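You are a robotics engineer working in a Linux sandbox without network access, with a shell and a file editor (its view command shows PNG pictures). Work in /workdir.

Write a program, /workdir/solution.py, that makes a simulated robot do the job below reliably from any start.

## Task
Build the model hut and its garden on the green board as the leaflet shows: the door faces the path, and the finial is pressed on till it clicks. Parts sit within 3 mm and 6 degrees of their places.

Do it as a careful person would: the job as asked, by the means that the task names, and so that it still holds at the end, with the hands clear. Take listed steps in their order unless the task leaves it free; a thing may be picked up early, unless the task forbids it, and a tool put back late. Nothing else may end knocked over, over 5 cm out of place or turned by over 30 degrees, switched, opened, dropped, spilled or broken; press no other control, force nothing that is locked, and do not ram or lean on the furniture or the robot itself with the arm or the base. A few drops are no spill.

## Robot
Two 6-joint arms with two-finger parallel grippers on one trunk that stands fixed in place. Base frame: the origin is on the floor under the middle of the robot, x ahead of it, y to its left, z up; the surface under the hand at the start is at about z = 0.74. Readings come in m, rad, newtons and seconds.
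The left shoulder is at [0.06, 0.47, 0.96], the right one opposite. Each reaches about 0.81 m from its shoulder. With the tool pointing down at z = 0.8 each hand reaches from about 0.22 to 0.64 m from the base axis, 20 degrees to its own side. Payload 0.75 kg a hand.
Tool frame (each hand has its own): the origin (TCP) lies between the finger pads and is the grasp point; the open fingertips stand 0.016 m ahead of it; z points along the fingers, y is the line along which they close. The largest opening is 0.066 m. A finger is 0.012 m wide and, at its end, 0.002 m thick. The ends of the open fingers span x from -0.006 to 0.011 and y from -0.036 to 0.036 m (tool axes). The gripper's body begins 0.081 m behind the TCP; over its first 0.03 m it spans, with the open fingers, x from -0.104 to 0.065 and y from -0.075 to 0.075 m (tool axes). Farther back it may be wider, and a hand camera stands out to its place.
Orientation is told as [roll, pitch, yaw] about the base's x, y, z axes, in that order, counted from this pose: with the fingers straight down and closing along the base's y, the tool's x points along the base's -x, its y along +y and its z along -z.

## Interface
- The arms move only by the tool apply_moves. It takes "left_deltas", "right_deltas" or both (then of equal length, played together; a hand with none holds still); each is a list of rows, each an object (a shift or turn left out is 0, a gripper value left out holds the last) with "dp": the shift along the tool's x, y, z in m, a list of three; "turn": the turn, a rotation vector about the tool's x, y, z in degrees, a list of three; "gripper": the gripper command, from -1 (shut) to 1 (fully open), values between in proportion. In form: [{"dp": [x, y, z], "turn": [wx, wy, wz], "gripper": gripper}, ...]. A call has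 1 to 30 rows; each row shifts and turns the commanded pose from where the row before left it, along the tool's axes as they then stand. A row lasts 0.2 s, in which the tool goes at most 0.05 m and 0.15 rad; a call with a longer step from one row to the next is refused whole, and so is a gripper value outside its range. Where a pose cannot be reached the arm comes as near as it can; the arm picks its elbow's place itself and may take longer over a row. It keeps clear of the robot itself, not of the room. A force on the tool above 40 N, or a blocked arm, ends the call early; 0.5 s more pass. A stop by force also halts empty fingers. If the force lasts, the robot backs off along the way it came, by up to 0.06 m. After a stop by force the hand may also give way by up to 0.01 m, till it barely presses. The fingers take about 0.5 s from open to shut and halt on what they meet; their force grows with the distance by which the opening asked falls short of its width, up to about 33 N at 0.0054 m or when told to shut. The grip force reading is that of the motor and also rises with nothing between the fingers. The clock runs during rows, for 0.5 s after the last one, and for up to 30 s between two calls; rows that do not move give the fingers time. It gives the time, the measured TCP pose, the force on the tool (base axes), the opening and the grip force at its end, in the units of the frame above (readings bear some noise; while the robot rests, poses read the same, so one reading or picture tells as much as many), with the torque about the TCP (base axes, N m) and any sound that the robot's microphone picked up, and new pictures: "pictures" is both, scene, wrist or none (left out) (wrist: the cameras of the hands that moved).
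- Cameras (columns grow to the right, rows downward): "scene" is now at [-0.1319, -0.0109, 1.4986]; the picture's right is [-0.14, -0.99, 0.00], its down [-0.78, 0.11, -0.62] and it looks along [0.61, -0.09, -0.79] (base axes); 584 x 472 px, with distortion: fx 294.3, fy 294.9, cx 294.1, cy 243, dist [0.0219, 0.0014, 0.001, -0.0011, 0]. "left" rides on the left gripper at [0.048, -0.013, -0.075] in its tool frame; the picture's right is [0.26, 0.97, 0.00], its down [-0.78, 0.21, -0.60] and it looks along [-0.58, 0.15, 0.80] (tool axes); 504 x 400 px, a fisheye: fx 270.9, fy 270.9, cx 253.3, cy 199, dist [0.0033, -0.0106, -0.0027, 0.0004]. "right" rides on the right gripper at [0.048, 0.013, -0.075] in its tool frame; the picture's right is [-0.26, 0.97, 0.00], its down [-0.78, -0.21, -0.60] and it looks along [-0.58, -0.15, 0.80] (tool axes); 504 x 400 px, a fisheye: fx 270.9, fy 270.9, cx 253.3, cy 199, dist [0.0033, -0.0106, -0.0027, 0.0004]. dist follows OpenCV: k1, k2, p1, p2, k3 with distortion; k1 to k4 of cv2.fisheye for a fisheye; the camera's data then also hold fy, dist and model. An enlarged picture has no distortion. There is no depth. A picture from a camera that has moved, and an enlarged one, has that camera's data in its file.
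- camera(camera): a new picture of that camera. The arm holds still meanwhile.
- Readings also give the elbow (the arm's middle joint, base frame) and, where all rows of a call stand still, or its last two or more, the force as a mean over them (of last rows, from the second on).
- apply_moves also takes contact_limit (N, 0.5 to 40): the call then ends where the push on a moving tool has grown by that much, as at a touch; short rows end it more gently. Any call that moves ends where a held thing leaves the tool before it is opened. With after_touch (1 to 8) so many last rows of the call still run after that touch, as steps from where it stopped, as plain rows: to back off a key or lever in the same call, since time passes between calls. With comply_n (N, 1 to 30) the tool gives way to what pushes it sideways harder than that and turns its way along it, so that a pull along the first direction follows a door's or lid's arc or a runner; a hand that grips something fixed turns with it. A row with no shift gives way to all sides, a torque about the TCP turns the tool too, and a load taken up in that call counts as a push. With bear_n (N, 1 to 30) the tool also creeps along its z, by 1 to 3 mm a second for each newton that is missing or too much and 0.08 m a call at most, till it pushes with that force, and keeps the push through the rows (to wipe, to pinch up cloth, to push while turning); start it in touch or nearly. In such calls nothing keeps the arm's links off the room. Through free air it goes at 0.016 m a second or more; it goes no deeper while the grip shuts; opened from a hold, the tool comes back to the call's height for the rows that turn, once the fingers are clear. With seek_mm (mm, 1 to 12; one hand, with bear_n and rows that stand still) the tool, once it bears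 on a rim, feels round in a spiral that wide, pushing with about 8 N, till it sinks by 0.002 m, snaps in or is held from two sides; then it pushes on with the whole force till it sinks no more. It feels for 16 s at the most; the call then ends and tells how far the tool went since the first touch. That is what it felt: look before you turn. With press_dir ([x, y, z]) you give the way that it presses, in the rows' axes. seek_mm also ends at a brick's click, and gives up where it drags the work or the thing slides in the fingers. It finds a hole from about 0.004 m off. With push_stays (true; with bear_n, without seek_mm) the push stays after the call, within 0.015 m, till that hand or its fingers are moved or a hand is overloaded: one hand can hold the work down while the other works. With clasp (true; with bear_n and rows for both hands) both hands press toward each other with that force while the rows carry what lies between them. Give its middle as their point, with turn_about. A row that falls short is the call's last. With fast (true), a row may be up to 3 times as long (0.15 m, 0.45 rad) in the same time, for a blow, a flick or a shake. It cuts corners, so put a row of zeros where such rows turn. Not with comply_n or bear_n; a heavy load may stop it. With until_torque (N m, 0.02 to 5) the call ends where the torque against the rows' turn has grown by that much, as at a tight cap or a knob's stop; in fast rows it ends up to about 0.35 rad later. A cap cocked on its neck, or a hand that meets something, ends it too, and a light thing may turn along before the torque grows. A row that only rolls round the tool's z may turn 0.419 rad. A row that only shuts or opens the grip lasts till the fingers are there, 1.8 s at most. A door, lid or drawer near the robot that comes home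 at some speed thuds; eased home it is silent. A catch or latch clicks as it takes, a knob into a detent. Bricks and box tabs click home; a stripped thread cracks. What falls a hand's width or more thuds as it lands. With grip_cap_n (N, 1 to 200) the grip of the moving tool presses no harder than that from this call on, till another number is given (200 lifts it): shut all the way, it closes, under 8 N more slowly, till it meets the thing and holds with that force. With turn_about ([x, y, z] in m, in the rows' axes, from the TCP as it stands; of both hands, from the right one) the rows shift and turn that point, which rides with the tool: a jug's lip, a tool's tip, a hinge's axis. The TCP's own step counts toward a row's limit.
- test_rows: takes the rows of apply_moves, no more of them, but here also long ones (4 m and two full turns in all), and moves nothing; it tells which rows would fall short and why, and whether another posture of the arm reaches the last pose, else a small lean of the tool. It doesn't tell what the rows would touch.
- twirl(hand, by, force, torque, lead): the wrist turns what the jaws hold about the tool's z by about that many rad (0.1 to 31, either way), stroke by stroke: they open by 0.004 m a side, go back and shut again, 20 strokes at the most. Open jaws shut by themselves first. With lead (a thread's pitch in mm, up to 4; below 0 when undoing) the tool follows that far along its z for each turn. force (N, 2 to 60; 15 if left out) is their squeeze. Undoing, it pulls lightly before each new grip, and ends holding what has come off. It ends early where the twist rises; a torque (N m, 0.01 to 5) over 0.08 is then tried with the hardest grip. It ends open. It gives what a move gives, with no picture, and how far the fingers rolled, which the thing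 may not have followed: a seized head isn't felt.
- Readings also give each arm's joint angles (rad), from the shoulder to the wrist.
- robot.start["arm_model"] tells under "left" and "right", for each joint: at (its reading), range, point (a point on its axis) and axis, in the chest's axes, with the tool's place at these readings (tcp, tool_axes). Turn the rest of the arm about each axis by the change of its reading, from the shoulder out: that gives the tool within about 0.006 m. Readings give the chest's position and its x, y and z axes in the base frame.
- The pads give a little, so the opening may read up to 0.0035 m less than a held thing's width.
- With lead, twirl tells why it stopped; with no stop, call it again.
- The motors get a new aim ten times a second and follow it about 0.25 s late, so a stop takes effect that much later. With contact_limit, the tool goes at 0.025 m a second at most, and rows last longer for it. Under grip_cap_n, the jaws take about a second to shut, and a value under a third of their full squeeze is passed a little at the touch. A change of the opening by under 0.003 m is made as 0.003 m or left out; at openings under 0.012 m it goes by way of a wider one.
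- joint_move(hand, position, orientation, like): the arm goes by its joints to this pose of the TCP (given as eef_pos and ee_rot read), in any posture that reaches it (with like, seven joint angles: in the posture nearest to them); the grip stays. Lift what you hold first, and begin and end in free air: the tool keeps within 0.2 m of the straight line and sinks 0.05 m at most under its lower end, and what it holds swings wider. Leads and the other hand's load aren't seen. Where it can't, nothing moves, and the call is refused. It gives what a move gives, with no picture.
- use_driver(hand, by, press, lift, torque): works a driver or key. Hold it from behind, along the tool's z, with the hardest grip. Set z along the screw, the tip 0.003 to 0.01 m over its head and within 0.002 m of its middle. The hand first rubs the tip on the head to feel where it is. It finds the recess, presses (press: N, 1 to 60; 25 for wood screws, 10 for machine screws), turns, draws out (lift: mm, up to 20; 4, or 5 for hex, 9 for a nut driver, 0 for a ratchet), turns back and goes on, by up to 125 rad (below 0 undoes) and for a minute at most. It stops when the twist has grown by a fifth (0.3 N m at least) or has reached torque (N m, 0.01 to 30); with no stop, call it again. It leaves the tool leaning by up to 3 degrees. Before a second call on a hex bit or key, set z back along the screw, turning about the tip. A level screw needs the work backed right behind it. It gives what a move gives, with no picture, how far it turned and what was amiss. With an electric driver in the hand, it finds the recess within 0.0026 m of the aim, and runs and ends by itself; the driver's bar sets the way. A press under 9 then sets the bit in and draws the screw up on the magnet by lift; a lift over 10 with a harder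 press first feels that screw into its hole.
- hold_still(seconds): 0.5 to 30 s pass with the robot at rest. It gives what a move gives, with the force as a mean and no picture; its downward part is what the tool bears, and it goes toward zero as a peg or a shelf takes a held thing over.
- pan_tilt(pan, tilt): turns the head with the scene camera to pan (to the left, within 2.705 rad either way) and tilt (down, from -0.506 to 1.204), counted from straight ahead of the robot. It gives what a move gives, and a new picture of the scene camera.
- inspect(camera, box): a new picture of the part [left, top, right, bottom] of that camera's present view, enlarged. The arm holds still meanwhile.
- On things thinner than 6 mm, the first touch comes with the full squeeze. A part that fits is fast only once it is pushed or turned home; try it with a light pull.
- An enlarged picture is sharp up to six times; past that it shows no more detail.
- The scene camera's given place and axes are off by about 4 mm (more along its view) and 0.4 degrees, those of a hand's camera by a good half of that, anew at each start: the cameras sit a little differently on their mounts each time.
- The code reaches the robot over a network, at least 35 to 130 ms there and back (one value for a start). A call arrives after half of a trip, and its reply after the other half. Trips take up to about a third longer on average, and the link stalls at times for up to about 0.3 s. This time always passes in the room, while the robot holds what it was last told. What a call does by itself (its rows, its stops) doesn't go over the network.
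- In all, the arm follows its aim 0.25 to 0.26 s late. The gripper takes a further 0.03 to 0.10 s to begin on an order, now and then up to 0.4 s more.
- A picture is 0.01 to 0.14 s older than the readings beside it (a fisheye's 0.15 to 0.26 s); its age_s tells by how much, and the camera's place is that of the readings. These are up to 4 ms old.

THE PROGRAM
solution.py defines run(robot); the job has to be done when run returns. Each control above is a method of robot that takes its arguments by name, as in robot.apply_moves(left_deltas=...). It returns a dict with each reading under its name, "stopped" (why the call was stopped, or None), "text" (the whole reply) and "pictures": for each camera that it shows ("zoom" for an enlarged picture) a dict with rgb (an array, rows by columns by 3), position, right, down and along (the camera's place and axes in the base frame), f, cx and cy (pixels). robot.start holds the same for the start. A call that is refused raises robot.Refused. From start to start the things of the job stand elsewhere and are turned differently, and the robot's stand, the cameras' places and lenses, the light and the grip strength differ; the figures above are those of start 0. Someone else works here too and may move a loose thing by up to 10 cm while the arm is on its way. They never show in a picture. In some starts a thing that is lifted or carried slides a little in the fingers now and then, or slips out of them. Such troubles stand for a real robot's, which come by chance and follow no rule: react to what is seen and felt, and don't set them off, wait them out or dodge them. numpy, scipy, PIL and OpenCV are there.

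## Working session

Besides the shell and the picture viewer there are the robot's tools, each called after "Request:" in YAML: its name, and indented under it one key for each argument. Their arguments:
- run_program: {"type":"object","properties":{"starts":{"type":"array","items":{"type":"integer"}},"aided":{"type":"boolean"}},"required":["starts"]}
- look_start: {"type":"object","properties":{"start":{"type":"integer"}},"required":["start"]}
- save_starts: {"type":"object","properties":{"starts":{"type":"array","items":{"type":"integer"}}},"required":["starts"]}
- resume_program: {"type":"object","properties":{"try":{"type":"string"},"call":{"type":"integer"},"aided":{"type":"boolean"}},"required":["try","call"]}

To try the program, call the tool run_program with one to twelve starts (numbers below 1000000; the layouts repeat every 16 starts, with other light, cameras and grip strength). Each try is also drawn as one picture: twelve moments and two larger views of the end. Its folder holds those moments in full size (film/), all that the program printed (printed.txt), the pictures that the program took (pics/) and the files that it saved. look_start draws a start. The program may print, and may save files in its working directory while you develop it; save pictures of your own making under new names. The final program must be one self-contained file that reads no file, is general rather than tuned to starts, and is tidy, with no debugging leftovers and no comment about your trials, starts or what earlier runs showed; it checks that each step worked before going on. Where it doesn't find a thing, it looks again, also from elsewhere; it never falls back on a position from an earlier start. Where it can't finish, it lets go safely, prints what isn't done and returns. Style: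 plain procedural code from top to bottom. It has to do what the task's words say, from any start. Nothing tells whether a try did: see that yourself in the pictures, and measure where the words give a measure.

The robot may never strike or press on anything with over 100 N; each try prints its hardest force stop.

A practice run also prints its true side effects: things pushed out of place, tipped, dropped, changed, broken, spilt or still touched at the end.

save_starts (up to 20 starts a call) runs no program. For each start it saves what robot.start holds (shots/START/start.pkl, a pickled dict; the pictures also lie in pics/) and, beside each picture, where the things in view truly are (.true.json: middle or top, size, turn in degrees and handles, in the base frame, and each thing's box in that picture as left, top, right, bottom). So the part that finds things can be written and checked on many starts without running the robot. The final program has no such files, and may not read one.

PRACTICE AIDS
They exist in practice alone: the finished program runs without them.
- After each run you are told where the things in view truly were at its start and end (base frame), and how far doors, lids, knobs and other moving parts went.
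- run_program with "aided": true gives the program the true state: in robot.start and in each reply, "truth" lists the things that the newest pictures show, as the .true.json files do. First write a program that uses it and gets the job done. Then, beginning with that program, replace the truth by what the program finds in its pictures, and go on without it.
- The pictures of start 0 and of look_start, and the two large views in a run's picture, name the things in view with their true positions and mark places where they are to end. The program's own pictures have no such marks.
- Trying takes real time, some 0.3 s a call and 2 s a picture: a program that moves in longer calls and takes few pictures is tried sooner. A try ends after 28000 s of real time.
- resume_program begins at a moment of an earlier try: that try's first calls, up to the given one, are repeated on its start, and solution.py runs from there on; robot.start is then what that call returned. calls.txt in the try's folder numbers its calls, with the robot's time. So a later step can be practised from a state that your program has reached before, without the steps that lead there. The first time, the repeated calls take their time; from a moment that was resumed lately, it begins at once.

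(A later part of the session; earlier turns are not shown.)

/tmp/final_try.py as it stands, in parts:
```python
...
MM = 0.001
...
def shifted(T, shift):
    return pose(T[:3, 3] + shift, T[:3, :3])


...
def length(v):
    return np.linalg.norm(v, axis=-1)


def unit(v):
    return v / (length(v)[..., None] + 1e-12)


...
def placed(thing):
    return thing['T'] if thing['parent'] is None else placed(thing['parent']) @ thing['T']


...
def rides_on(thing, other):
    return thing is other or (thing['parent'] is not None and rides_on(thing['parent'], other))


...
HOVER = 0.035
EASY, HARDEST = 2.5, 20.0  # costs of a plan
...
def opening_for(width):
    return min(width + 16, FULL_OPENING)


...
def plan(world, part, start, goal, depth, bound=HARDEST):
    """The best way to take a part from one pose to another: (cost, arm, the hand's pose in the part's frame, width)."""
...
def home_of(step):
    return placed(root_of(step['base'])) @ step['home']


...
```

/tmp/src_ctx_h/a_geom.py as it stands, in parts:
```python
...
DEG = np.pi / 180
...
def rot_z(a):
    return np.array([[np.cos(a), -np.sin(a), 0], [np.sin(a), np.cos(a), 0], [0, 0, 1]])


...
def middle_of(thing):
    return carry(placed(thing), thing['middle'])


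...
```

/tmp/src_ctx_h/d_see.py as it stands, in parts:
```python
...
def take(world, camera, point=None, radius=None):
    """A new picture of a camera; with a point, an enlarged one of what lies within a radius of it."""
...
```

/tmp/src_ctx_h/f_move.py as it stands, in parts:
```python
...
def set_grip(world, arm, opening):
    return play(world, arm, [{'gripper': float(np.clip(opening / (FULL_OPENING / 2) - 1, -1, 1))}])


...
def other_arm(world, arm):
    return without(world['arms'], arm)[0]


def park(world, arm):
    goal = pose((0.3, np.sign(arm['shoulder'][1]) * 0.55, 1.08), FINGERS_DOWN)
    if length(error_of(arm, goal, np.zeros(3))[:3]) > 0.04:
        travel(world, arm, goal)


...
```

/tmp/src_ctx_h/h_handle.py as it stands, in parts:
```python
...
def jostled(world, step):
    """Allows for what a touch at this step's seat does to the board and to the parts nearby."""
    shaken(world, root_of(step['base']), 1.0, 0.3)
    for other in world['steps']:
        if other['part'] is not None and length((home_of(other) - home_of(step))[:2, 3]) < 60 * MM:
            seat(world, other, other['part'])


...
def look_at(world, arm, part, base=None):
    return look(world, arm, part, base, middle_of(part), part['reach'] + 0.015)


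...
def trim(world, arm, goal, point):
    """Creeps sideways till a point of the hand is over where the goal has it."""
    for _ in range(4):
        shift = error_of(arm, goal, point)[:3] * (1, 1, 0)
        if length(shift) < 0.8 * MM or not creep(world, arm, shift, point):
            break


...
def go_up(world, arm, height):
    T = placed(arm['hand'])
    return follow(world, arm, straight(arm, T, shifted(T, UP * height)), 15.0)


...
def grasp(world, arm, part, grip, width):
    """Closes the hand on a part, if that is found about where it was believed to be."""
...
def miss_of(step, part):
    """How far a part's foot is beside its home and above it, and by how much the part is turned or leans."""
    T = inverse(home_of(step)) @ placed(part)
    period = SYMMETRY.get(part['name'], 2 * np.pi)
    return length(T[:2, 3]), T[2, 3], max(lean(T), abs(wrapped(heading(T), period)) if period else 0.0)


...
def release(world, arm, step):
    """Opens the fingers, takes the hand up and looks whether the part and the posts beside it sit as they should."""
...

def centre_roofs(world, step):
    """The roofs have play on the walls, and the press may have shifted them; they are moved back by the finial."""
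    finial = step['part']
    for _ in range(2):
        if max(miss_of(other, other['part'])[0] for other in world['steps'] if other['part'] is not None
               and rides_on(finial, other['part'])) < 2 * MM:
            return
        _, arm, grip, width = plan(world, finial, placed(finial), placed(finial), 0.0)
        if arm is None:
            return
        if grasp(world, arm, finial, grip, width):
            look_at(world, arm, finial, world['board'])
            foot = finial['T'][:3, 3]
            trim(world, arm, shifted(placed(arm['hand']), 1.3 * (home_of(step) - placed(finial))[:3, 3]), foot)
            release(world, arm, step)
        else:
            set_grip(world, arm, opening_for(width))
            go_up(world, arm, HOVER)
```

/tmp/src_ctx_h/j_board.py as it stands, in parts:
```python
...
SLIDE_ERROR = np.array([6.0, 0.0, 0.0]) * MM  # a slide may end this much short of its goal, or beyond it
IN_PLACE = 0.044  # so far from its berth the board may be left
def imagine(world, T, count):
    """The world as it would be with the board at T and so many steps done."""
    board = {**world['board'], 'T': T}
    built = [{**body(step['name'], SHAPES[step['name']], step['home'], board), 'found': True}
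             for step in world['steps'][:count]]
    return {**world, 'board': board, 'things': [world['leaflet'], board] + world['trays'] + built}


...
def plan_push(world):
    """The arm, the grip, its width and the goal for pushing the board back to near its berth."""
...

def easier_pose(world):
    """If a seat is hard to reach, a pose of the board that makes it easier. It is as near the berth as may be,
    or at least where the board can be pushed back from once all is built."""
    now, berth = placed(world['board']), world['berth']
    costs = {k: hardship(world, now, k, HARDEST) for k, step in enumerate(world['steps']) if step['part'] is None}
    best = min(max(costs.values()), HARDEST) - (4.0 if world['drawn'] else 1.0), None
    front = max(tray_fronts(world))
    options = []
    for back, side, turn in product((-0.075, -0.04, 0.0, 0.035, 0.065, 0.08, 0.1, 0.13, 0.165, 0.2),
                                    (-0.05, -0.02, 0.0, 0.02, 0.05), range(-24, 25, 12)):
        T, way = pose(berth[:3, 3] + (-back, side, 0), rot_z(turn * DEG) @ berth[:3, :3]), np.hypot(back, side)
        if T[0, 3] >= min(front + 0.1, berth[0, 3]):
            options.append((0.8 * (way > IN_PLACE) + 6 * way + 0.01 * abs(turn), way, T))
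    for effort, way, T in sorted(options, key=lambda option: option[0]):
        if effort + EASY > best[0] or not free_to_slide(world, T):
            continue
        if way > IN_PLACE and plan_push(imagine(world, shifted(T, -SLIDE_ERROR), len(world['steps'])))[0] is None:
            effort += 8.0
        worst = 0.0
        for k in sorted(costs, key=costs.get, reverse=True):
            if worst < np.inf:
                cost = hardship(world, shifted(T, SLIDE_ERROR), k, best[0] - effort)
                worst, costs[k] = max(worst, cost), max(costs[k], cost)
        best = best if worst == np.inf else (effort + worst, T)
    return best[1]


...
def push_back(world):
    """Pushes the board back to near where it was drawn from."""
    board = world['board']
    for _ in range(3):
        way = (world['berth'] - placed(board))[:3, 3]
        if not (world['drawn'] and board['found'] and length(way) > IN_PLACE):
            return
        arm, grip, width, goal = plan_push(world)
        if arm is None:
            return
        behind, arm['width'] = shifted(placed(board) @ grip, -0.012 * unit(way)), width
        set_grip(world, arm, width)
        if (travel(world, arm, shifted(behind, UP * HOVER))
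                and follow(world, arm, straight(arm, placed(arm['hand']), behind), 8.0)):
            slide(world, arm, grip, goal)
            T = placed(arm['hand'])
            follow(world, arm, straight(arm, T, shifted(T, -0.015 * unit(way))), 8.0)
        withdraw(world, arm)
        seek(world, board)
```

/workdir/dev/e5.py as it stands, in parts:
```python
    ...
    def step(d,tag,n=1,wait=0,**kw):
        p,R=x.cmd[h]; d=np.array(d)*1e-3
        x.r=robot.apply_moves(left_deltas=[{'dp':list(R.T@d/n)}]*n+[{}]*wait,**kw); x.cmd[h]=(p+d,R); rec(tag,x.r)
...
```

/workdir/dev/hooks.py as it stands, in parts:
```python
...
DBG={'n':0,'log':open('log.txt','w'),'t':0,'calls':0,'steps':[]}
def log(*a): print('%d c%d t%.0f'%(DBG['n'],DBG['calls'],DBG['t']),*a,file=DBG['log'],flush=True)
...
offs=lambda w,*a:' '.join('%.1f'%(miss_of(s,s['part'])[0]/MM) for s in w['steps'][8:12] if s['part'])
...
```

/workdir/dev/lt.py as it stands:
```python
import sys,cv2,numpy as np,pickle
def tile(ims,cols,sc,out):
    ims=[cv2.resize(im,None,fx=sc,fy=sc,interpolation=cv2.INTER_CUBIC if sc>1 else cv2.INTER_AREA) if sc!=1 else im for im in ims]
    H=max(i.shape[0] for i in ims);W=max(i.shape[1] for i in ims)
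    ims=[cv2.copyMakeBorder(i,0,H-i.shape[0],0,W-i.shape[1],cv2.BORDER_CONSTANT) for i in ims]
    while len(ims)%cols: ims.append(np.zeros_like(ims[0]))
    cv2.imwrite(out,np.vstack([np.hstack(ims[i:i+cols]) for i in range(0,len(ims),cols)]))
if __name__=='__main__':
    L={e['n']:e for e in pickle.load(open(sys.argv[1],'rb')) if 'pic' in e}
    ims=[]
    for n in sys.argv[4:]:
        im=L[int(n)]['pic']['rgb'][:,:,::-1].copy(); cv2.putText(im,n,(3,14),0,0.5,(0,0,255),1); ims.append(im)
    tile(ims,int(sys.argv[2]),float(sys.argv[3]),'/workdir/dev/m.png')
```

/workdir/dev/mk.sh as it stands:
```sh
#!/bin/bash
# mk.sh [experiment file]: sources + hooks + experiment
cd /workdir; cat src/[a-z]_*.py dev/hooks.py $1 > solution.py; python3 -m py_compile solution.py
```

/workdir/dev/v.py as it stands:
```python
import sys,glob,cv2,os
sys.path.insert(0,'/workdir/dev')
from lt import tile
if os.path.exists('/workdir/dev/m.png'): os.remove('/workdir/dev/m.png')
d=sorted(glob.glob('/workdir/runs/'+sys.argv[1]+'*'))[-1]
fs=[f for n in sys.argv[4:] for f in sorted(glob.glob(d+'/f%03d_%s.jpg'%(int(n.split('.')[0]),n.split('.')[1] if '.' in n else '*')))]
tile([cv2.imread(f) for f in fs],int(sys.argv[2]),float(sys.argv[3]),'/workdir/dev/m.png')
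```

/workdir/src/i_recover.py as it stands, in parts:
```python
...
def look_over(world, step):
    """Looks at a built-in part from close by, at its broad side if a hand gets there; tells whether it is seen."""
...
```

```bash
cd /workdir; f=runs/044_start2063/log.txt; n=$(grep -n "DUMP push" $f | head -1 | cut -d: -f1); tail -n +$n $f | grep -v "  cr " | head -48 | cut -c1-200; f=runs/042_start2079/log.txt; n=$(grep -n "DUMP push" $f | head -1 | cut -d: -f1); tail -n +$n $f | grep -v "  cr " | head -32 | cut -c1-200
```

```text
292 c1557 t2356 DUMP push
292 c1557 t2356 > push_back [437.5 106.2 739.9][-0.1 0.1 -11.7]
292 c1560 t2367 > slide left[509.7 104.7 739.9][-0.1 0.1 -11.7]
292 c1564 t2379 < slide None [513.8 101.3 740.0][0.0 0.0 -13.5]
292 c1565 t2381 > withdraw 
292 c1568 t2392 < withdraw None 
292 c1568 t2392 > seek board[514 101 740]
293 c1569 t2392 fit ['s'] False 0.4s board 0.57/322 [0.0 0.0 0.0][0.0 0.0 0.0] |
294 c1571 t2392 fit ['s'] True 0.4s board 0.58/312 [-0.5 -0.3 -0.0][-0.0 0.0 1.7] |
295 c1572 t2392 fit ['s'] False 0.4s board 0.25/433 [0.0 0.0 0.0][0.0 0.0 0.0] |
296 c1573 t2392 fit ['s'] False 0.3s board 0.30/135 [0.0 0.0 0.0][0.0 0.0 0.0] |
297 c1574 t2392 fit ['s'] False 0.4s board 0.25/441 [0.0 0.0 0.0][0.0 0.0 0.0] |
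297 c1574 t2392 < seek True board[511.1 99.0 740.0][-0.0 0.0 -12.9]
297 c1574 t2392 < push_back None [511.1 99.0 740.0][-0.0 0.0 -12.9]
297 c1574 t2392 > review 
297 c1575 t2406 > seek board[511 99 740]
298 c1576 t2406 fit ['s'] True 0.4s board 0.66/419 [-0.1 -0.1 -0.0][-0.0 0.0 -0.0] |
298 c1576 t2406 < seek True board[510.9 99.0 740.0][-0.0 0.0 -13.0]
299 c1578 t2406 fit ['s', 's'] True 0.6s  | post=0.24/26 finial=0.20/52 large ro=0.17/212 medium r=0.19/120 small ro=0.25/84
299 c1578 t2406 > look_over finial
300 c1582 t2413 fit ['l', 'l', 's'] False 0.7s finial 0.13/18 [0.0 0.0 0.0][0.0 0.0 0.0] board 0.70/478 [0.0 0.0 0.0][0.0 0.0 0.0] | finial=0.13/18 large ro=0.12/125 medium r=0.09/67 small ro=0.10/50
301 c1582 t2413 fit ['l', 'l', 's'] True 0.9s finial 0.95/40 [-8.1 5.7 0.4][-0.7 -0.4 0.0] board 0.75/492 [0.1 0.0 -0.0][-0.0 0.0 0.0] |
302 c1582 t2413 fit ['l', 'l', 's'] True 0.9s finial 0.95/39 [-8.1 6.1 0.1][-1.1 0.8 -0.0] board 0.74/493 [0.2 0.0 -0.0][-0.0 0.0 0.0] |
302 c1582 t2413 < look_over True [10.6 0.4 0.8]
302 c1582 t2413 > centre_roofs 
302 c1582 t2413 > grasp left finial tilt 0
303 c1587 t2426 fit ['l', 'l', 's'] True 1.2s finial 0.75/126 [-0.3 -0.6 0.7][1.1 0.0 0.0] | large ro=0.34/340
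304 c1587 t2426 fit ['l', 'l', 's'] True 1.1s finial 0.76/122 [-0.3 -0.6 0.7][1.6 0.6 0.0] |
305 c1587 t2426 fit ['l', 'l', 's'] True 1.2s finial 0.77/121 [-0.3 -0.6 0.8][1.9 0.8 0.1] |
305 c1587 t2426 > line_up [1.1 0.8 38.8][-0.8 0.8 -0.1]
305 c1588 t2432 < line_up True [0.6 0.2 12.6][0.1 0.3 0.2]
306 c1591 t2432 fit ['l', 'l', 's'] True 1.0s finial 0.76/129 [-0.1 -0.1 0.1][0.1 0.1 -0.0] | large ro=0.35/337
306 c1597 t2443 < grasp True w22.0 [0.3 0.0 1.2][0.0 -0.9 0.0]
307 c1600 t2443 fit ['l', 'l', 's'] True 1.1s finial 0.74/76 [-0.0 0.0 0.4][0.1 0.2 0.0] board 0.56/580 [0.0 0.1 -0.0][-0.0 0.0 0.0] | large ro=0.10/209 medium r=0.08/117 small ro=0.12/51
308 c1600 t2443 fit ['l', 'l', 's'] True 1.1s finial 0.77/76 [-0.0 0.1 0.4][0.3 0.6 0.0] board 0.57/571 [0.0 0.1 -0.0][-0.0 0.0 0.0] | large ro=0.07/199 medium r=0.05/110 small ro=0.05/46
309 c1600 t2443 fit ['l', 'l', 's'] True 1.1s finial 0.72/81 [0.1 0.1 0.1][0.5 0.8 0.0] board 0.56/579 [0.0 0.1 -0.0][-0.0 0.0 0.0] | large ro=0.09/206 medium r=0.06/116 small ro=0.09/50
310 c1608 t2455 fit ['l', 'l', 's'] True 1.0s finial 0.85/130 [0.9 1.3 1.0][-0.2 -0.8 0.0] board 0.90/722 [-0.1 0.0 0.0][-0.0 0.0 0.0] |
310 c1608 t2455 > grasp left finial tilt -12
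311 c1613 t2463 fit ['l', 'l', 's'] True 0.9s finial 0.80/135 [-0.0 -0.1 0.1][0.1 -0.2 -0.0] |
311 c1613 t2463 > line_up [-0.8 -0.5 44.8][-0.3 0.5 -0.2]
311 c1614 t2466 < line_up True [-0.2 1.2 16.9][-0.1 -0.3 -0.1]
312 c1617 t2466 fit ['l', 'l', 's'] True 0.8s finial 0.75/148 [-0.0 -0.0 -0.0][0.0 -0.0 -0.0] |
313 c1617 t2466 fit ['l', 'l', 's'] True 0.9s finial 0.75/149 [-0.2 -0.2 0.1][0.2 -0.4 -0.0] |
314 c1617 t2466 fit ['l', 'l', 's'] True 0.9s finial 0.74/148 [-0.2 -0.3 0.4][0.4 -0.8 -0.2] |
314 c1621 t2476 < grasp True w21.8 [-1.4 0.0 -2.9][0.0 0.0 -0.0]
315 c1624 t2476 fit ['l', 'l', 's'] True 1.0s finial 0.80/83 [0.4 0.6 0.0][0.3 -0.3 0.0] board 0.66/460 [-0.1 -0.1 -0.0][-0.0 0.0 -0.0] | large ro=0.18/151 medium r=0.02/86 small ro=0.05/31
316 c1624 t2476 fit ['l', 'l', 's'] True 1.0s finial 0.85/70 [0.5 0.6 -0.2][0.1 -0.3 0.0] board 0.66/459 [-0.1 -0.1 -0.0][-0.0 0.0 -0.0] | large ro=0.17/150 medium r=0.02/85 small ro=0.05/31
317 c1624 t2476 fit ['l', 'l', 's'] True 1.0s finial 0.86/61 [0.5 0.6 -0.2][0.0 -0.3 0.1] board 0.66/459 [-0.1 -0.1 -0.0][-0.0 0.0 -0.0] | large ro=0.18/150 medium r=0.03/85 small ro=0.07/31
263 c1365 t1986 DUMP push
263 c1365 t1986 > push_back [433.4 104.3 740.1][-0.1 0.1 -12.5]
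263 c1368 t1998 > slide left[508.2 104.5 739.9][-0.1 0.1 -12.5]
263 c1372 t2009 < slide None [503.6 102.2 740.0][0.0 0.0 -13.0]
263 c1373 t2011 > withdraw 
263 c1376 t2022 < withdraw None 
263 c1376 t2022 > seek board[504 102 740]
264 c1377 t2022 fit ['s'] False 0.4s board 0.51/354 [0.0 0.0 0.0][0.0 0.0 0.0] |
265 c1379 t2022 fit ['s'] True 0.4s board 0.65/334 [0.1 -2.3 -0.0][-0.0 0.0 1.8] |
266 c1380 t2022 fit ['s'] False 0.4s board 0.33/412 [0.0 0.0 0.0][0.0 0.0 0.0] |
267 c1381 t2022 fit ['s'] False 0.4s board 0.28/439 [0.0 0.0 0.0][0.0 0.0 0.0] |
268 c1382 t2022 fit ['s'] False 0.4s board 0.36/328 [0.0 0.0 0.0][0.0 0.0 0.0] |
268 c1382 t2022 < seek True board[500.9 97.8 740.0][-0.0 0.0 -12.9]
268 c1382 t2022 < push_back None [500.9 97.8 740.0][-0.0 0.0 -12.9]
268 c1382 t2022 > review 
268 c1383 t2035 > seek board[501 98 740]
269 c1384 t2035 fit ['s'] True 0.4s board 0.90/440 [-0.1 -0.0 0.0][-0.0 0.0 -0.0] |
269 c1384 t2035 < seek True board[500.8 97.8 740.0][-0.0 0.0 -12.9]
270 c1386 t2035 fit ['s', 's'] True 0.6s  |
270 c1386 t2035 > look_over finial
271 c1390 t2043 fit ['l', 'l', 's'] True 0.7s finial 0.92/26 [-1.0 -0.4 0.4][0.1 -0.1 0.0] board 0.88/518 [-0.0 -0.0 0.0][-0.0 0.0 0.0] |
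271 c1390 t2043 < look_over True [3.1 0.2 0.3]
271 c1390 t2043 > centre_roofs 
271 c1390 t2043 > grasp left finial tilt -6
272 c1395 t2050 fit ['l', 'l', 's'] True 0.9s finial 0.79/135 [0.1 0.0 0.0][0.0 0.0 0.0] |
272 c1395 t2050 > line_up [0.1 -1.0 46.4][-0.2 -0.0 0.6]
272 c1396 t2054 < line_up True [0.2 -0.7 13.6][0.0 0.0 -0.8]
273 c1399 t2054 fit ['l', 'l', 's'] True 0.7s finial 0.74/148 [-0.0 -0.1 0.1][0.0 -0.0 0.0] |
274 c1399 t2054 fit ['l', 'l', 's'] True 0.8s finial 0.74/148 [-0.0 -0.1 0.2][0.4 -0.2 0.0] |
275 c1399 t2054 fit ['l', 'l', 's'] True 0.8s finial 0.73/153 [-0.1 -0.2 0.4][0.5 -0.4 0.0] |
275 c1403 t2064 < grasp True w21.8 [-1.0 0.0 0.4][-0.0 -0.3 -0.0]
276 c1406 t2064 fit ['l', 'l', 's'] True 0.9s finial 0.71/83 [0.3 0.1 0.1][-0.0 -0.0 -0.0] board 0.91/511 [-0.1 0.1 -0.0][-0.0 0.0 -0.0] |
```

```bash
cd /workdir; cat dev/p11.py | head -20; grep -n "def hand_pieces" -B22 -A28 src/c_arm.py src/f_move.py | cut -d- -f3- | cut -c1-150; ls runs/044_start2063/pics | awk -F_ '$1>=1555 && $1<=1580' | tr '\n' ' '; ls runs/044_start2063/w15*.pkl runs/042_start2079/w13*.pkl runs/042_start2095/w13*.pkl runs/044_start2058/w17*.pkl
```

```text
exec(open('/workdir/dev/dv.py').read())
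def detail(w,part,start,goal,depth,bound=200):
    c,arm,G,width=plan(w,part,start,goal,depth,bound)
    if arm is None: return 'none'
    fixed=[(t,inverse(placed(t))) for t in without(known(w),part)]
    at=best_end(w,arm,part,ranked(arm,part['name'],goal,G,depth+0.02),G,opening_for(width),fixed)[1]
    palm,*fingers=hand_pieces(arm,opening_for(width)); T=at@G; poses=[shifted(T,UP*r) for r in (0,0.015,0.035)]
    gp=min((clearance([palm,forearm_piece(arm,T)],poses,[f],0.035),f[0]['name']) for f in fixed); gf=min((clearance(fingers,poses,[f],0.012),f[0]['name']) for f in fixed)
    return '%.1f %s tilt %.0f start reach %.1f room %.1f | goal reach %.1f (lee %.3f) room %.1f palm %.1f %s fing %.1f %s'%(c,arm['name'],np.arcsin(G[2,0])/DEG,reach_cost(arm,start@G,HOVER),room_cost(w,arm,part,start,start@G,opening_for(width),fixed),reach_cost(arm,at@G,depth+0.02),leeway(arm,at@G),room_cost(w,arm,part,at,at@G,opening_for(width),fixed),gp[0]*1e3,gp[1],gf[0]*1e3,gf[1])
if __name__=='__main__':
  for f in sys.argv[1:]:
    w=pickle.load(open('/workdir/runs/'+f,'rb')); st=[s for s in w['steps'] if s['part'] is None][0]; part=[p for p in w['parts'] if p['name']==st['name'] and not any(p is s['part'] for s in w['steps'])][0]
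    print(f,st['name'],sd(placed(w['board'])))
    print(' direct',detail(w,part,placed(part),seat_of(st),st['depth']))
    print(' seat  ',detail(w,part,seat_of(st),seat_of(st),st['depth']))
    spot,first=plan_via(w,part,seat_of(st),st['depth'],60)
    if spot is not None: print(' via',sd(spot),'\n   ',detail(w,part,placed(part),spot,0),'\n   ',detail(w,part,spot,seat_of(st),st['depth']))


def finger_solids(y):
    """One finger, its tip at y from the middle."""
    s = np.sign(y)
    blade = ([(a, y + s * b, FINGERTIP) for a in (-5, 5) for b in (0, 1.5)]
             + [(a, y + s * b, -38) for a in (-24, 16.5) for b in (5.5, 20)])
    return [hull(blade, 'dark'), box((-28, 25), (y + s * 5.5, y + s * 26), (-58, -38), 'dark'),
            box((-21, 18), (y + s * 7, y + s * 25), (-82, -58), 'dark')]


def palm_solids(side):
    y = -15 if side == 'left' else 15
    return [box((-24, 24), (-77, 77), (-110, -80), 'dark'), box((-36, 36), (-35, 35), (-110, -98), 'dark'),
            box((-30, 28), (-28, 28), (-230, -110), 'dark'), box((-107, -30), (-26, 26), (-142, -96), 'dark'),
            box((24, 66), span(y, 24), (-96, -70), 'dark')]


FINGERS = [shape(finger_solids(-1e-6)), shape(finger_solids(1e-6))]
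LIMB = shape([box((-200, 25), (-35, 35), (-35, 35), 'dark')])


src/c_arm.py:103:def hand_pieces(arm, opening):
    """The palm and both fingers, each with its pose in the tool's frame."""
    fingers = [(finger, pose((0, s * opening * MM / 2, 0))) for s, finger in zip((-1, 1), FINGERS)]
    return [(arm['palm'], np.eye(4))] + fingers


def forearm_piece(arm, T):
    _, points, axes = chain(arm, joints_for(arm, T))
    return LIMB, inverse(T) @ pose(points[3], np.column_stack([axes[3], axes[4], np.cross(axes[3], axes[4])]))


# ---------------------------------------------------------------- what is believed, and how surely

def doubt(shift, turn, about=(0, 0, 0)):
    """How far a thing may be off along and about its own axes (mm, degrees), turning about a point of it."""
    spread = np.diag(np.concatenate([np.broadcast_to(shift, 3) * MM, np.broadcast_to(turn, 3) * DEG]))
    spread[:3, 3:] = np.cross(about, np.eye(3)).T @ spread[3:, 3:]
    return spread


def track(world, thing, spread):
    """Gives a thing six places in the covariance of all that is estimated."""
    thing['slot'] = slice(len(world['cover']), len(world['cover']) + 6)
    world['tracked'].append(thing)
    world['cover'] = block_diag(world['cover'], spread @ spread.T)
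    return thing


def loosen(world, thing, spread):
1555_zoom.json 1555_zoom.png 1556_zoom.json 1556_zoom.png 1560_left.json 1560_left.png 1561_zoom.json 1561_zoom.png 1562_zoom.json 1562_zoom.png 1565_left.json 1565_left.png 1566_zoom.json 1566_zoom.png 1567_zoom.json 1567_zoom.png 1572_right.json 1572_right.png 1573_zoom.json 1573_zoom.png 1574_zoom.json 1574_zoom.png 1576_right.json 1576_right.png 1577_zoom.json 1577_zoom.png 1578_zoom.json 1578_zoom.png runs/042_start2079/w1317.pkl
runs/042_start2079/w1365.pkl
runs/042_start2095/w1320.pkl
runs/042_start2095/w1382.pkl
runs/044_start2058/w1733.pkl
runs/044_start2063/w1504.pkl
runs/044_start2063/w1557.pkl
```

```bash
cd /workdir; python3 dev/v.py 044_start2063 3 1.0 293.0 299.0 300.0; sed -n '1557,1569p' runs/044_start2063/calls.txt; grep -A22 -E "^156[0-6] apply" runs/044_start2063/texts.txt | grep -E "apply|left_(eef|ee_rot|force|moment)|sound" | cut -c1-120
```

```text
1557 2355.8 s inspect
1558 2358.5 s apply_moves
1559 2365.2 s apply_moves
1560 2367.4 s apply_moves
1561 2373.2 s apply_moves
1562 2375.2 s apply_moves
1563 2376.9 s apply_moves
1564 2378.7 s apply_moves
1565 2380.7 s apply_moves
1566 2382.3 s apply_moves
1567 2385.1 s apply_moves
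1568 2391.6 s apply_moves
1569 2391.6 s inspect
1560 apply_moves t: 2367.4
left_eef_pos: [0.2819, 0.1123, 0.764]
left_ee_rot: [-0.033, -0.25, -0.148]
left_force: [-2.8, 1.3, 5.1]
left_moment: [0.19, -0.01, -0.04]
1561 apply_moves t: 2373.2
left_eef_pos: [0.3386, 0.0997, 0.7602]
left_ee_rot: [-0.039, -0.225, -0.159]
left_force: [-19.6, 10.7, 5.6]
left_moment: [-0.13, -0.12, 0.39]
1562 apply_moves t: 2375.2
left_eef_pos: [0.3493, 0.101, 0.7622]
left_ee_rot: [-0.037, -0.228, -0.178]
left_force: [-20.4, 10.2, 4.6]
left_moment: [-0.22, -0.13, 0.41]
1563 apply_moves t: 2376.9
left_eef_pos: [0.3674, 0.1092, 0.7638]
left_ee_rot: [-0.038, -0.253, -0.187]
left_force: [-10.9, 1.4, 1.0]
left_moment: [0.15, 0.19, 0.2]
1564 apply_moves t: 2378.7
left_eef_pos: [0.3702, 0.11, 0.7647]
left_ee_rot: [-0.03, -0.264, -0.192]
left_force: [-9.5, 6.0, 1.5]
left_moment: [-0.42, 0.03, -0.02]
1565 apply_moves t: 2380.7
left_eef_pos: [0.365, 0.1145, 0.7681]
left_ee_rot: [-0.038, -0.271, -0.166]
left_force: [7.9, -9.5, -7.4]
left_moment: [0.26, 0.17, 0.14]
1566 apply_moves t: 2382.3
left_eef_pos: [0.365, 0.1145, 0.7683]
left_ee_rot: [-0.04, -0.271, -0.166]
left_force: [7.4, -8.9, -7.2]
left_moment: [0.17, 0.13, 0.12]
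```

View /workdir/dev/m.png

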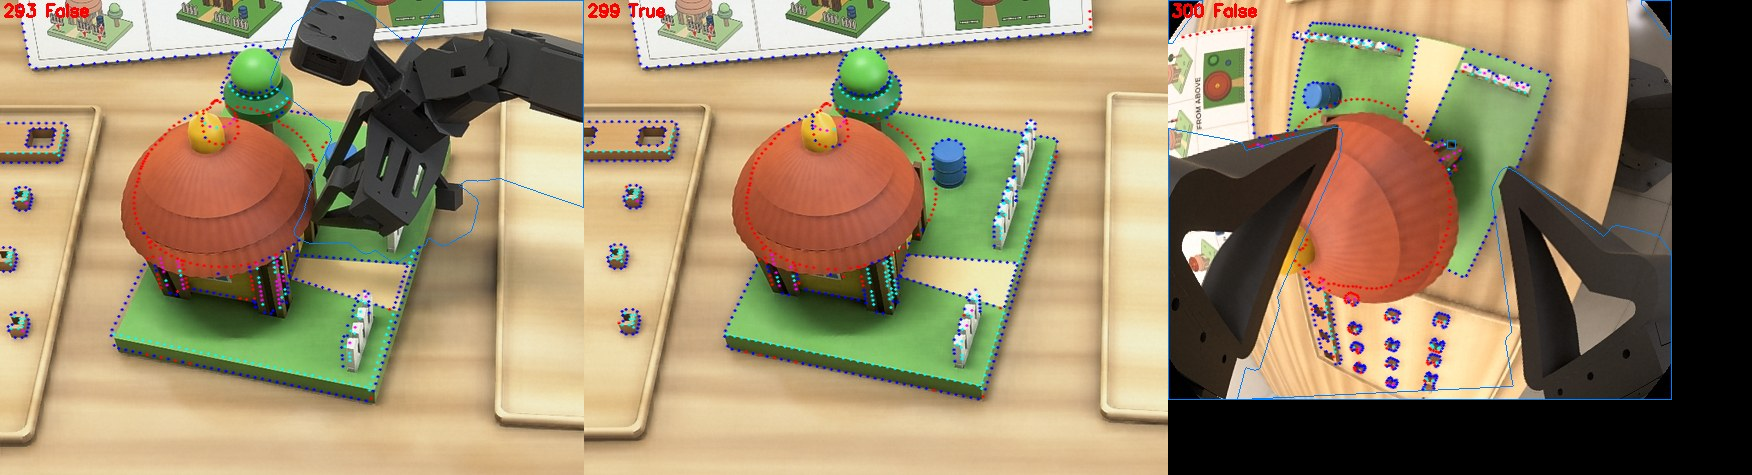

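```bash
cd /workdir; python3 - <<'E'
p='src/j_board.py'; s=open(p).read()
s=s.replace('''        behind, arm['width'] = shifted(placed(board) @ grip, -0.012 * unit(way)), width
        set_grip(world, arm, width)
''','''        behind, arm['width'] = shifted(placed(board) @ grip, -0.012 * unit(way)), width
        park(world, other_arm(world, arm))
        set_grip(world, arm, width)
''')
s=s.replace('''def easier_pose(world):''','''def stranded(world, T):
    """Tells whether the board would be out of place at T, with no way to push it back once all is built."""
    away = length((T - world['berth'])[:3, 3])
    return away > IN_PLACE and plan_push(imagine(world, T, len(world['steps'])))[0] is None


def easier_pose(world):''')
s=s.replace('''    best = min(max(costs.values()), HARDEST) - (4.0 if world['drawn'] else 1.0), None
''','''    best = min(max(costs.values()), HARDEST) + 8.0 * stranded(world, now) - (4.0 if world['drawn'] else 1.0), None
''')
s=s.replace('''            options.append((0.8 * (way > IN_PLACE) + 6 * way + 0.01 * abs(turn), way, T))
    for effort, way, T in sorted(options, key=lambda option: option[0]):
''','''            options.append((0.8 * (way > IN_PLACE) + 6 * way + 0.01 * abs(turn), T))
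    for effort, T in sorted(options, key=lambda option: option[0]):
''')
s=s.replace('''        if way > IN_PLACE and plan_push(imagine(world, shifted(T, -SLIDE_ERROR), len(world['steps'])))[0] is None:
            effort += 8.0
        worst = 0.0
''','''        effort, worst = effort + 8.0 * stranded(world, shifted(T, -SLIDE_ERROR)), 0.0
''')
open(p,'w').write(s)
p='src/h_handle.py'; s=open(p).read()
old=s[s.index('def centre_roofs'):]
new='''def centre_roofs(world, step):
    """The roofs have play on the walls, and the press may have shifted them; they are moved back by the finial."""
    finial = step['part']
    stack = [other for other in world['steps'] if other['part'] is not None and rides_on(finial, other['part'])]
    for _ in range(3):
        if max(miss_of(other, other['part'])[0] for other in stack) < 1.7 * MM:
            return
        _, arm, grip, width = plan(world, finial, placed(finial), placed(finial), 0.0)
        if arm is None:
            return
        if not grasp(world, arm, finial, grip, width):
            set_grip(world, arm, opening_for(width))
            go_up(world, arm, HOVER)
            continue
        for _ in range(3):
            jostled(world, step)
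            look_at(world, arm, stack[0]['part'], world['board'])
            way = np.mean([home_of(other) - placed(other['part']) for other in stack], 0)[:3, 3] * (1, 1, 0)
            if length(way) < 0.8 * MM:
                break
            trim(world, arm, shifted(placed(arm['hand']), 1.2 * way), np.zeros(3))
        release(world, arm, step)
'''
s=s.replace(old,new); open(p,'w').write(s)
E
cat src/[a-z]_*.py > /tmp/final_try.py; python3 dev/lint.py /tmp/final_try.py; grep -n "holds" src/c_arm.py src/f_move.py src/d_see.py | cut -c1-170; grep -n "def park" -A16 src/f_move.py; cat dev/p7.py | head -30
```

```text
unused ['run']
lines 2282 longest 120
src/c_arm.py:65:    weight = 0.0 if arm['holds'] is None else WEIGHTS.get(arm['holds']['name'], 0.15)
src/c_arm.py:212:               palm=shape(palm_solids(side)), holds=None)
src/f_move.py:144:    return hand_pieces(arm, arm['opening']) + ([] if arm['holds'] is None else [(arm['holds'], arm['holds']['T'])])
186:def park(world, arm):
187-    goal = pose((0.3, np.sign(arm['shoulder'][1]) * 0.55, 1.08), FINGERS_DOWN)
188-    if length(error_of(arm, goal, np.zeros(3))[:3]) > 0.04:
189-        travel(world, arm, goal)
190-
191-
192-def pointing(heading_of_tilt, tilt, roll):
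193-    """A hand's turn: fingers leaning by tilt towards a heading, rolled about their own axis."""
194-    return rot_z(heading_of_tilt) @ rot_y(-tilt) @ FINGERS_DOWN @ rot_z(roll)
195-
196-
197-def peer(world, arm, target, roll, swing, height):
198-    """Takes a hand to where its camera looks at a spot on the table; tells whether it found such a place."""
199-    park(world, other_arm(world, arm))
200-    away = np.arctan2(*(target - arm['shoulder'])[1::-1])
201-    for rise, back, tilt in product((height, height + 0.06, height + 0.13), (0, 0.04, 0.08, 0.12), (10, 20, 30, 40)):
202-        turn = pointing(away + swing * DEG, tilt * DEG, roll * DEG)
exec(open('/workdir/dev/p1.py').read().split("if __name__")[0])
def random_world(seed):
    r=np.random.default_rng(seed); w=truth_world(0); U=r.uniform
    while True:
        E=r.choice([0.2,0.25,0.3]); x=E+U(0.145,0.26); y=U(-0.11,0.11)
        yaw=r.choice([-90+U(-10,10),U(-28,28),180+U(-28,28),90+U(-10,10)],p=[0.2,0.4,0.25,0.15])
        if not 0.37<x<0.53: continue
        w['board']['T']=pose((x,y,0.74),rot_z(yaw*DEG)); a=U(-11,11)*DEG
        w['trays'][0]['T']=pose((E+0.195,y+U(0.265,0.32),0.74),rot_z(-np.pi/2))
        w['trays'][1]['T']=pose((E+0.025+0.17*np.cos(a)+0.135*abs(np.sin(a)),y-U(0.29,0.35),0.74),rot_z(-np.pi/2+a))
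        w['leaflet']['T']=pose((max(x+0.2,E+0.43),y,0.74),rot_z(-np.pi/2))
        if all(0.015<gap_between(w['board'],t,inverse(placed(t))@placed(w['board']),0.1)<0.09 for t in w['trays']): return w,'E%.2f [%.0f %.0f %.0f]'%(E,x*1e3,y*1e3,yaw)
def dry(w):
    out=[]; free=list(w['parts']); t=time.time()
    w['steps']=make_steps(w); B=w['berth']=placed(w['board']); T=easier_pose(w)
    if T is not None:
        arm,G,_=plan_slide(w,web_grips(),T); w['board']['T']=T
        out.append('DRAG%s%.0f%s'%(fmt((T-B)[:2,3]*1e3,0),wrapped(heading(T)-heading(B))/DEG,arm and arm['name'][0]))
    for st in w['steps']:
        part=[p for p in free if p['name']==st['name']][0]; free=without(free,part)
        c=[plan(w,part,placed(part),seat_of(st),st['depth'])[0]]
        if c[0]>2.5:
            spot,first=plan_via(w,part,seat_of(st),st['depth'],c[0]-0.5)
            if spot is not None and floor_at(w,spot[None,:3,3])[0]==TRAY_FLOOR*MM: out.append('(tray)')
            if spot is not None: c=[first[0],plan(w,part,spot,seat_of(st),st['depth'])[0]]
            if max(c)>3.5: out.append(st['name'][0]+st['name'][-1]+('XX' if max(c)>=20 else fmt(c,0)))
        part['parent'],part['T']=st['base'],st['T']
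        if st['name']=='finial':
            arm,G=plan_press(w,part); l=leeway(arm,placed(part)@G)
            if l<0.05: out.append('P%.2f'%l)
```

```bash
cd /workdir; cat > dev/e18.py <<'E'

def true_off(world):
    take(world,world['head'],middle_of(world['board']),0.2)
    t={x['name']:x for x in DBG['truth']}
    b=t['green garden board']; a=b['yaw']*DEG
    c=np.array(b['centre'])+rot_z(a)@np.array([-0.035,0.03,0])
    return ' '.join('%.1f'%(length((np.array(t[n]['centre'])-c)[:2])*1e3) for n in ('large roof tier','medium roof tier','small roof tier') if n in t)
_bring1=bring
def bring(world,step):
    if step['name']!='trunk': return _bring1(world,step)
    fs=world['steps'][11]; finial=fs['part']; rng=np.random.default_rng(DBG['calls'])
    log('TRUE0',true_off(world),'est',offs(world))
    for k in range(5):
        _,arm,grip,width=plan(world,finial,placed(finial),placed(finial),0.0)
        if arm is None or not grasp(world,arm,finial,grip,width): log('NOGRASP'); break
        way=rot_z(rng.uniform(0,7))[:,0]*rng.uniform(3,8)*MM
        trim(world,arm,shifted(placed(arm['hand']),way),np.zeros(3))
        arm['holds']=None; set_grip(world,arm,opening_for(width)); go_up(world,arm,HOVER); jostled(world,fs); park(world,arm)
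        before=true_off(world); n=DBG['calls']
        review_top=look_over(world,fs); est=offs(world)
        centre_roofs(world,fs)
        after=offs(world)
        for a in world['arms']: park(world,a)
        log('ROUND shove %.1f true'%(length(way)/MM),before,'| est',est,'| calls',DBG['calls']-n,'| est',after,'| TRUE',true_off(world))
    step['failures']=9
    return False
E
rm -rf runs/044_*/pics; dev/mk.sh dev/e18.py; (timeout 550 python3 dev/p7.py 8 7 10 15 2>&1 | cut -c1-200)
```

```text
8  162s DRAG[-35 0]0l (tray) (tray) (tray) (tray)
7  62s DRAG[-35 -20]0l
10  147s DRAG[-35 0]-24l
15  149s DRAG[-80 0]-24l (tray) PUSH l
```

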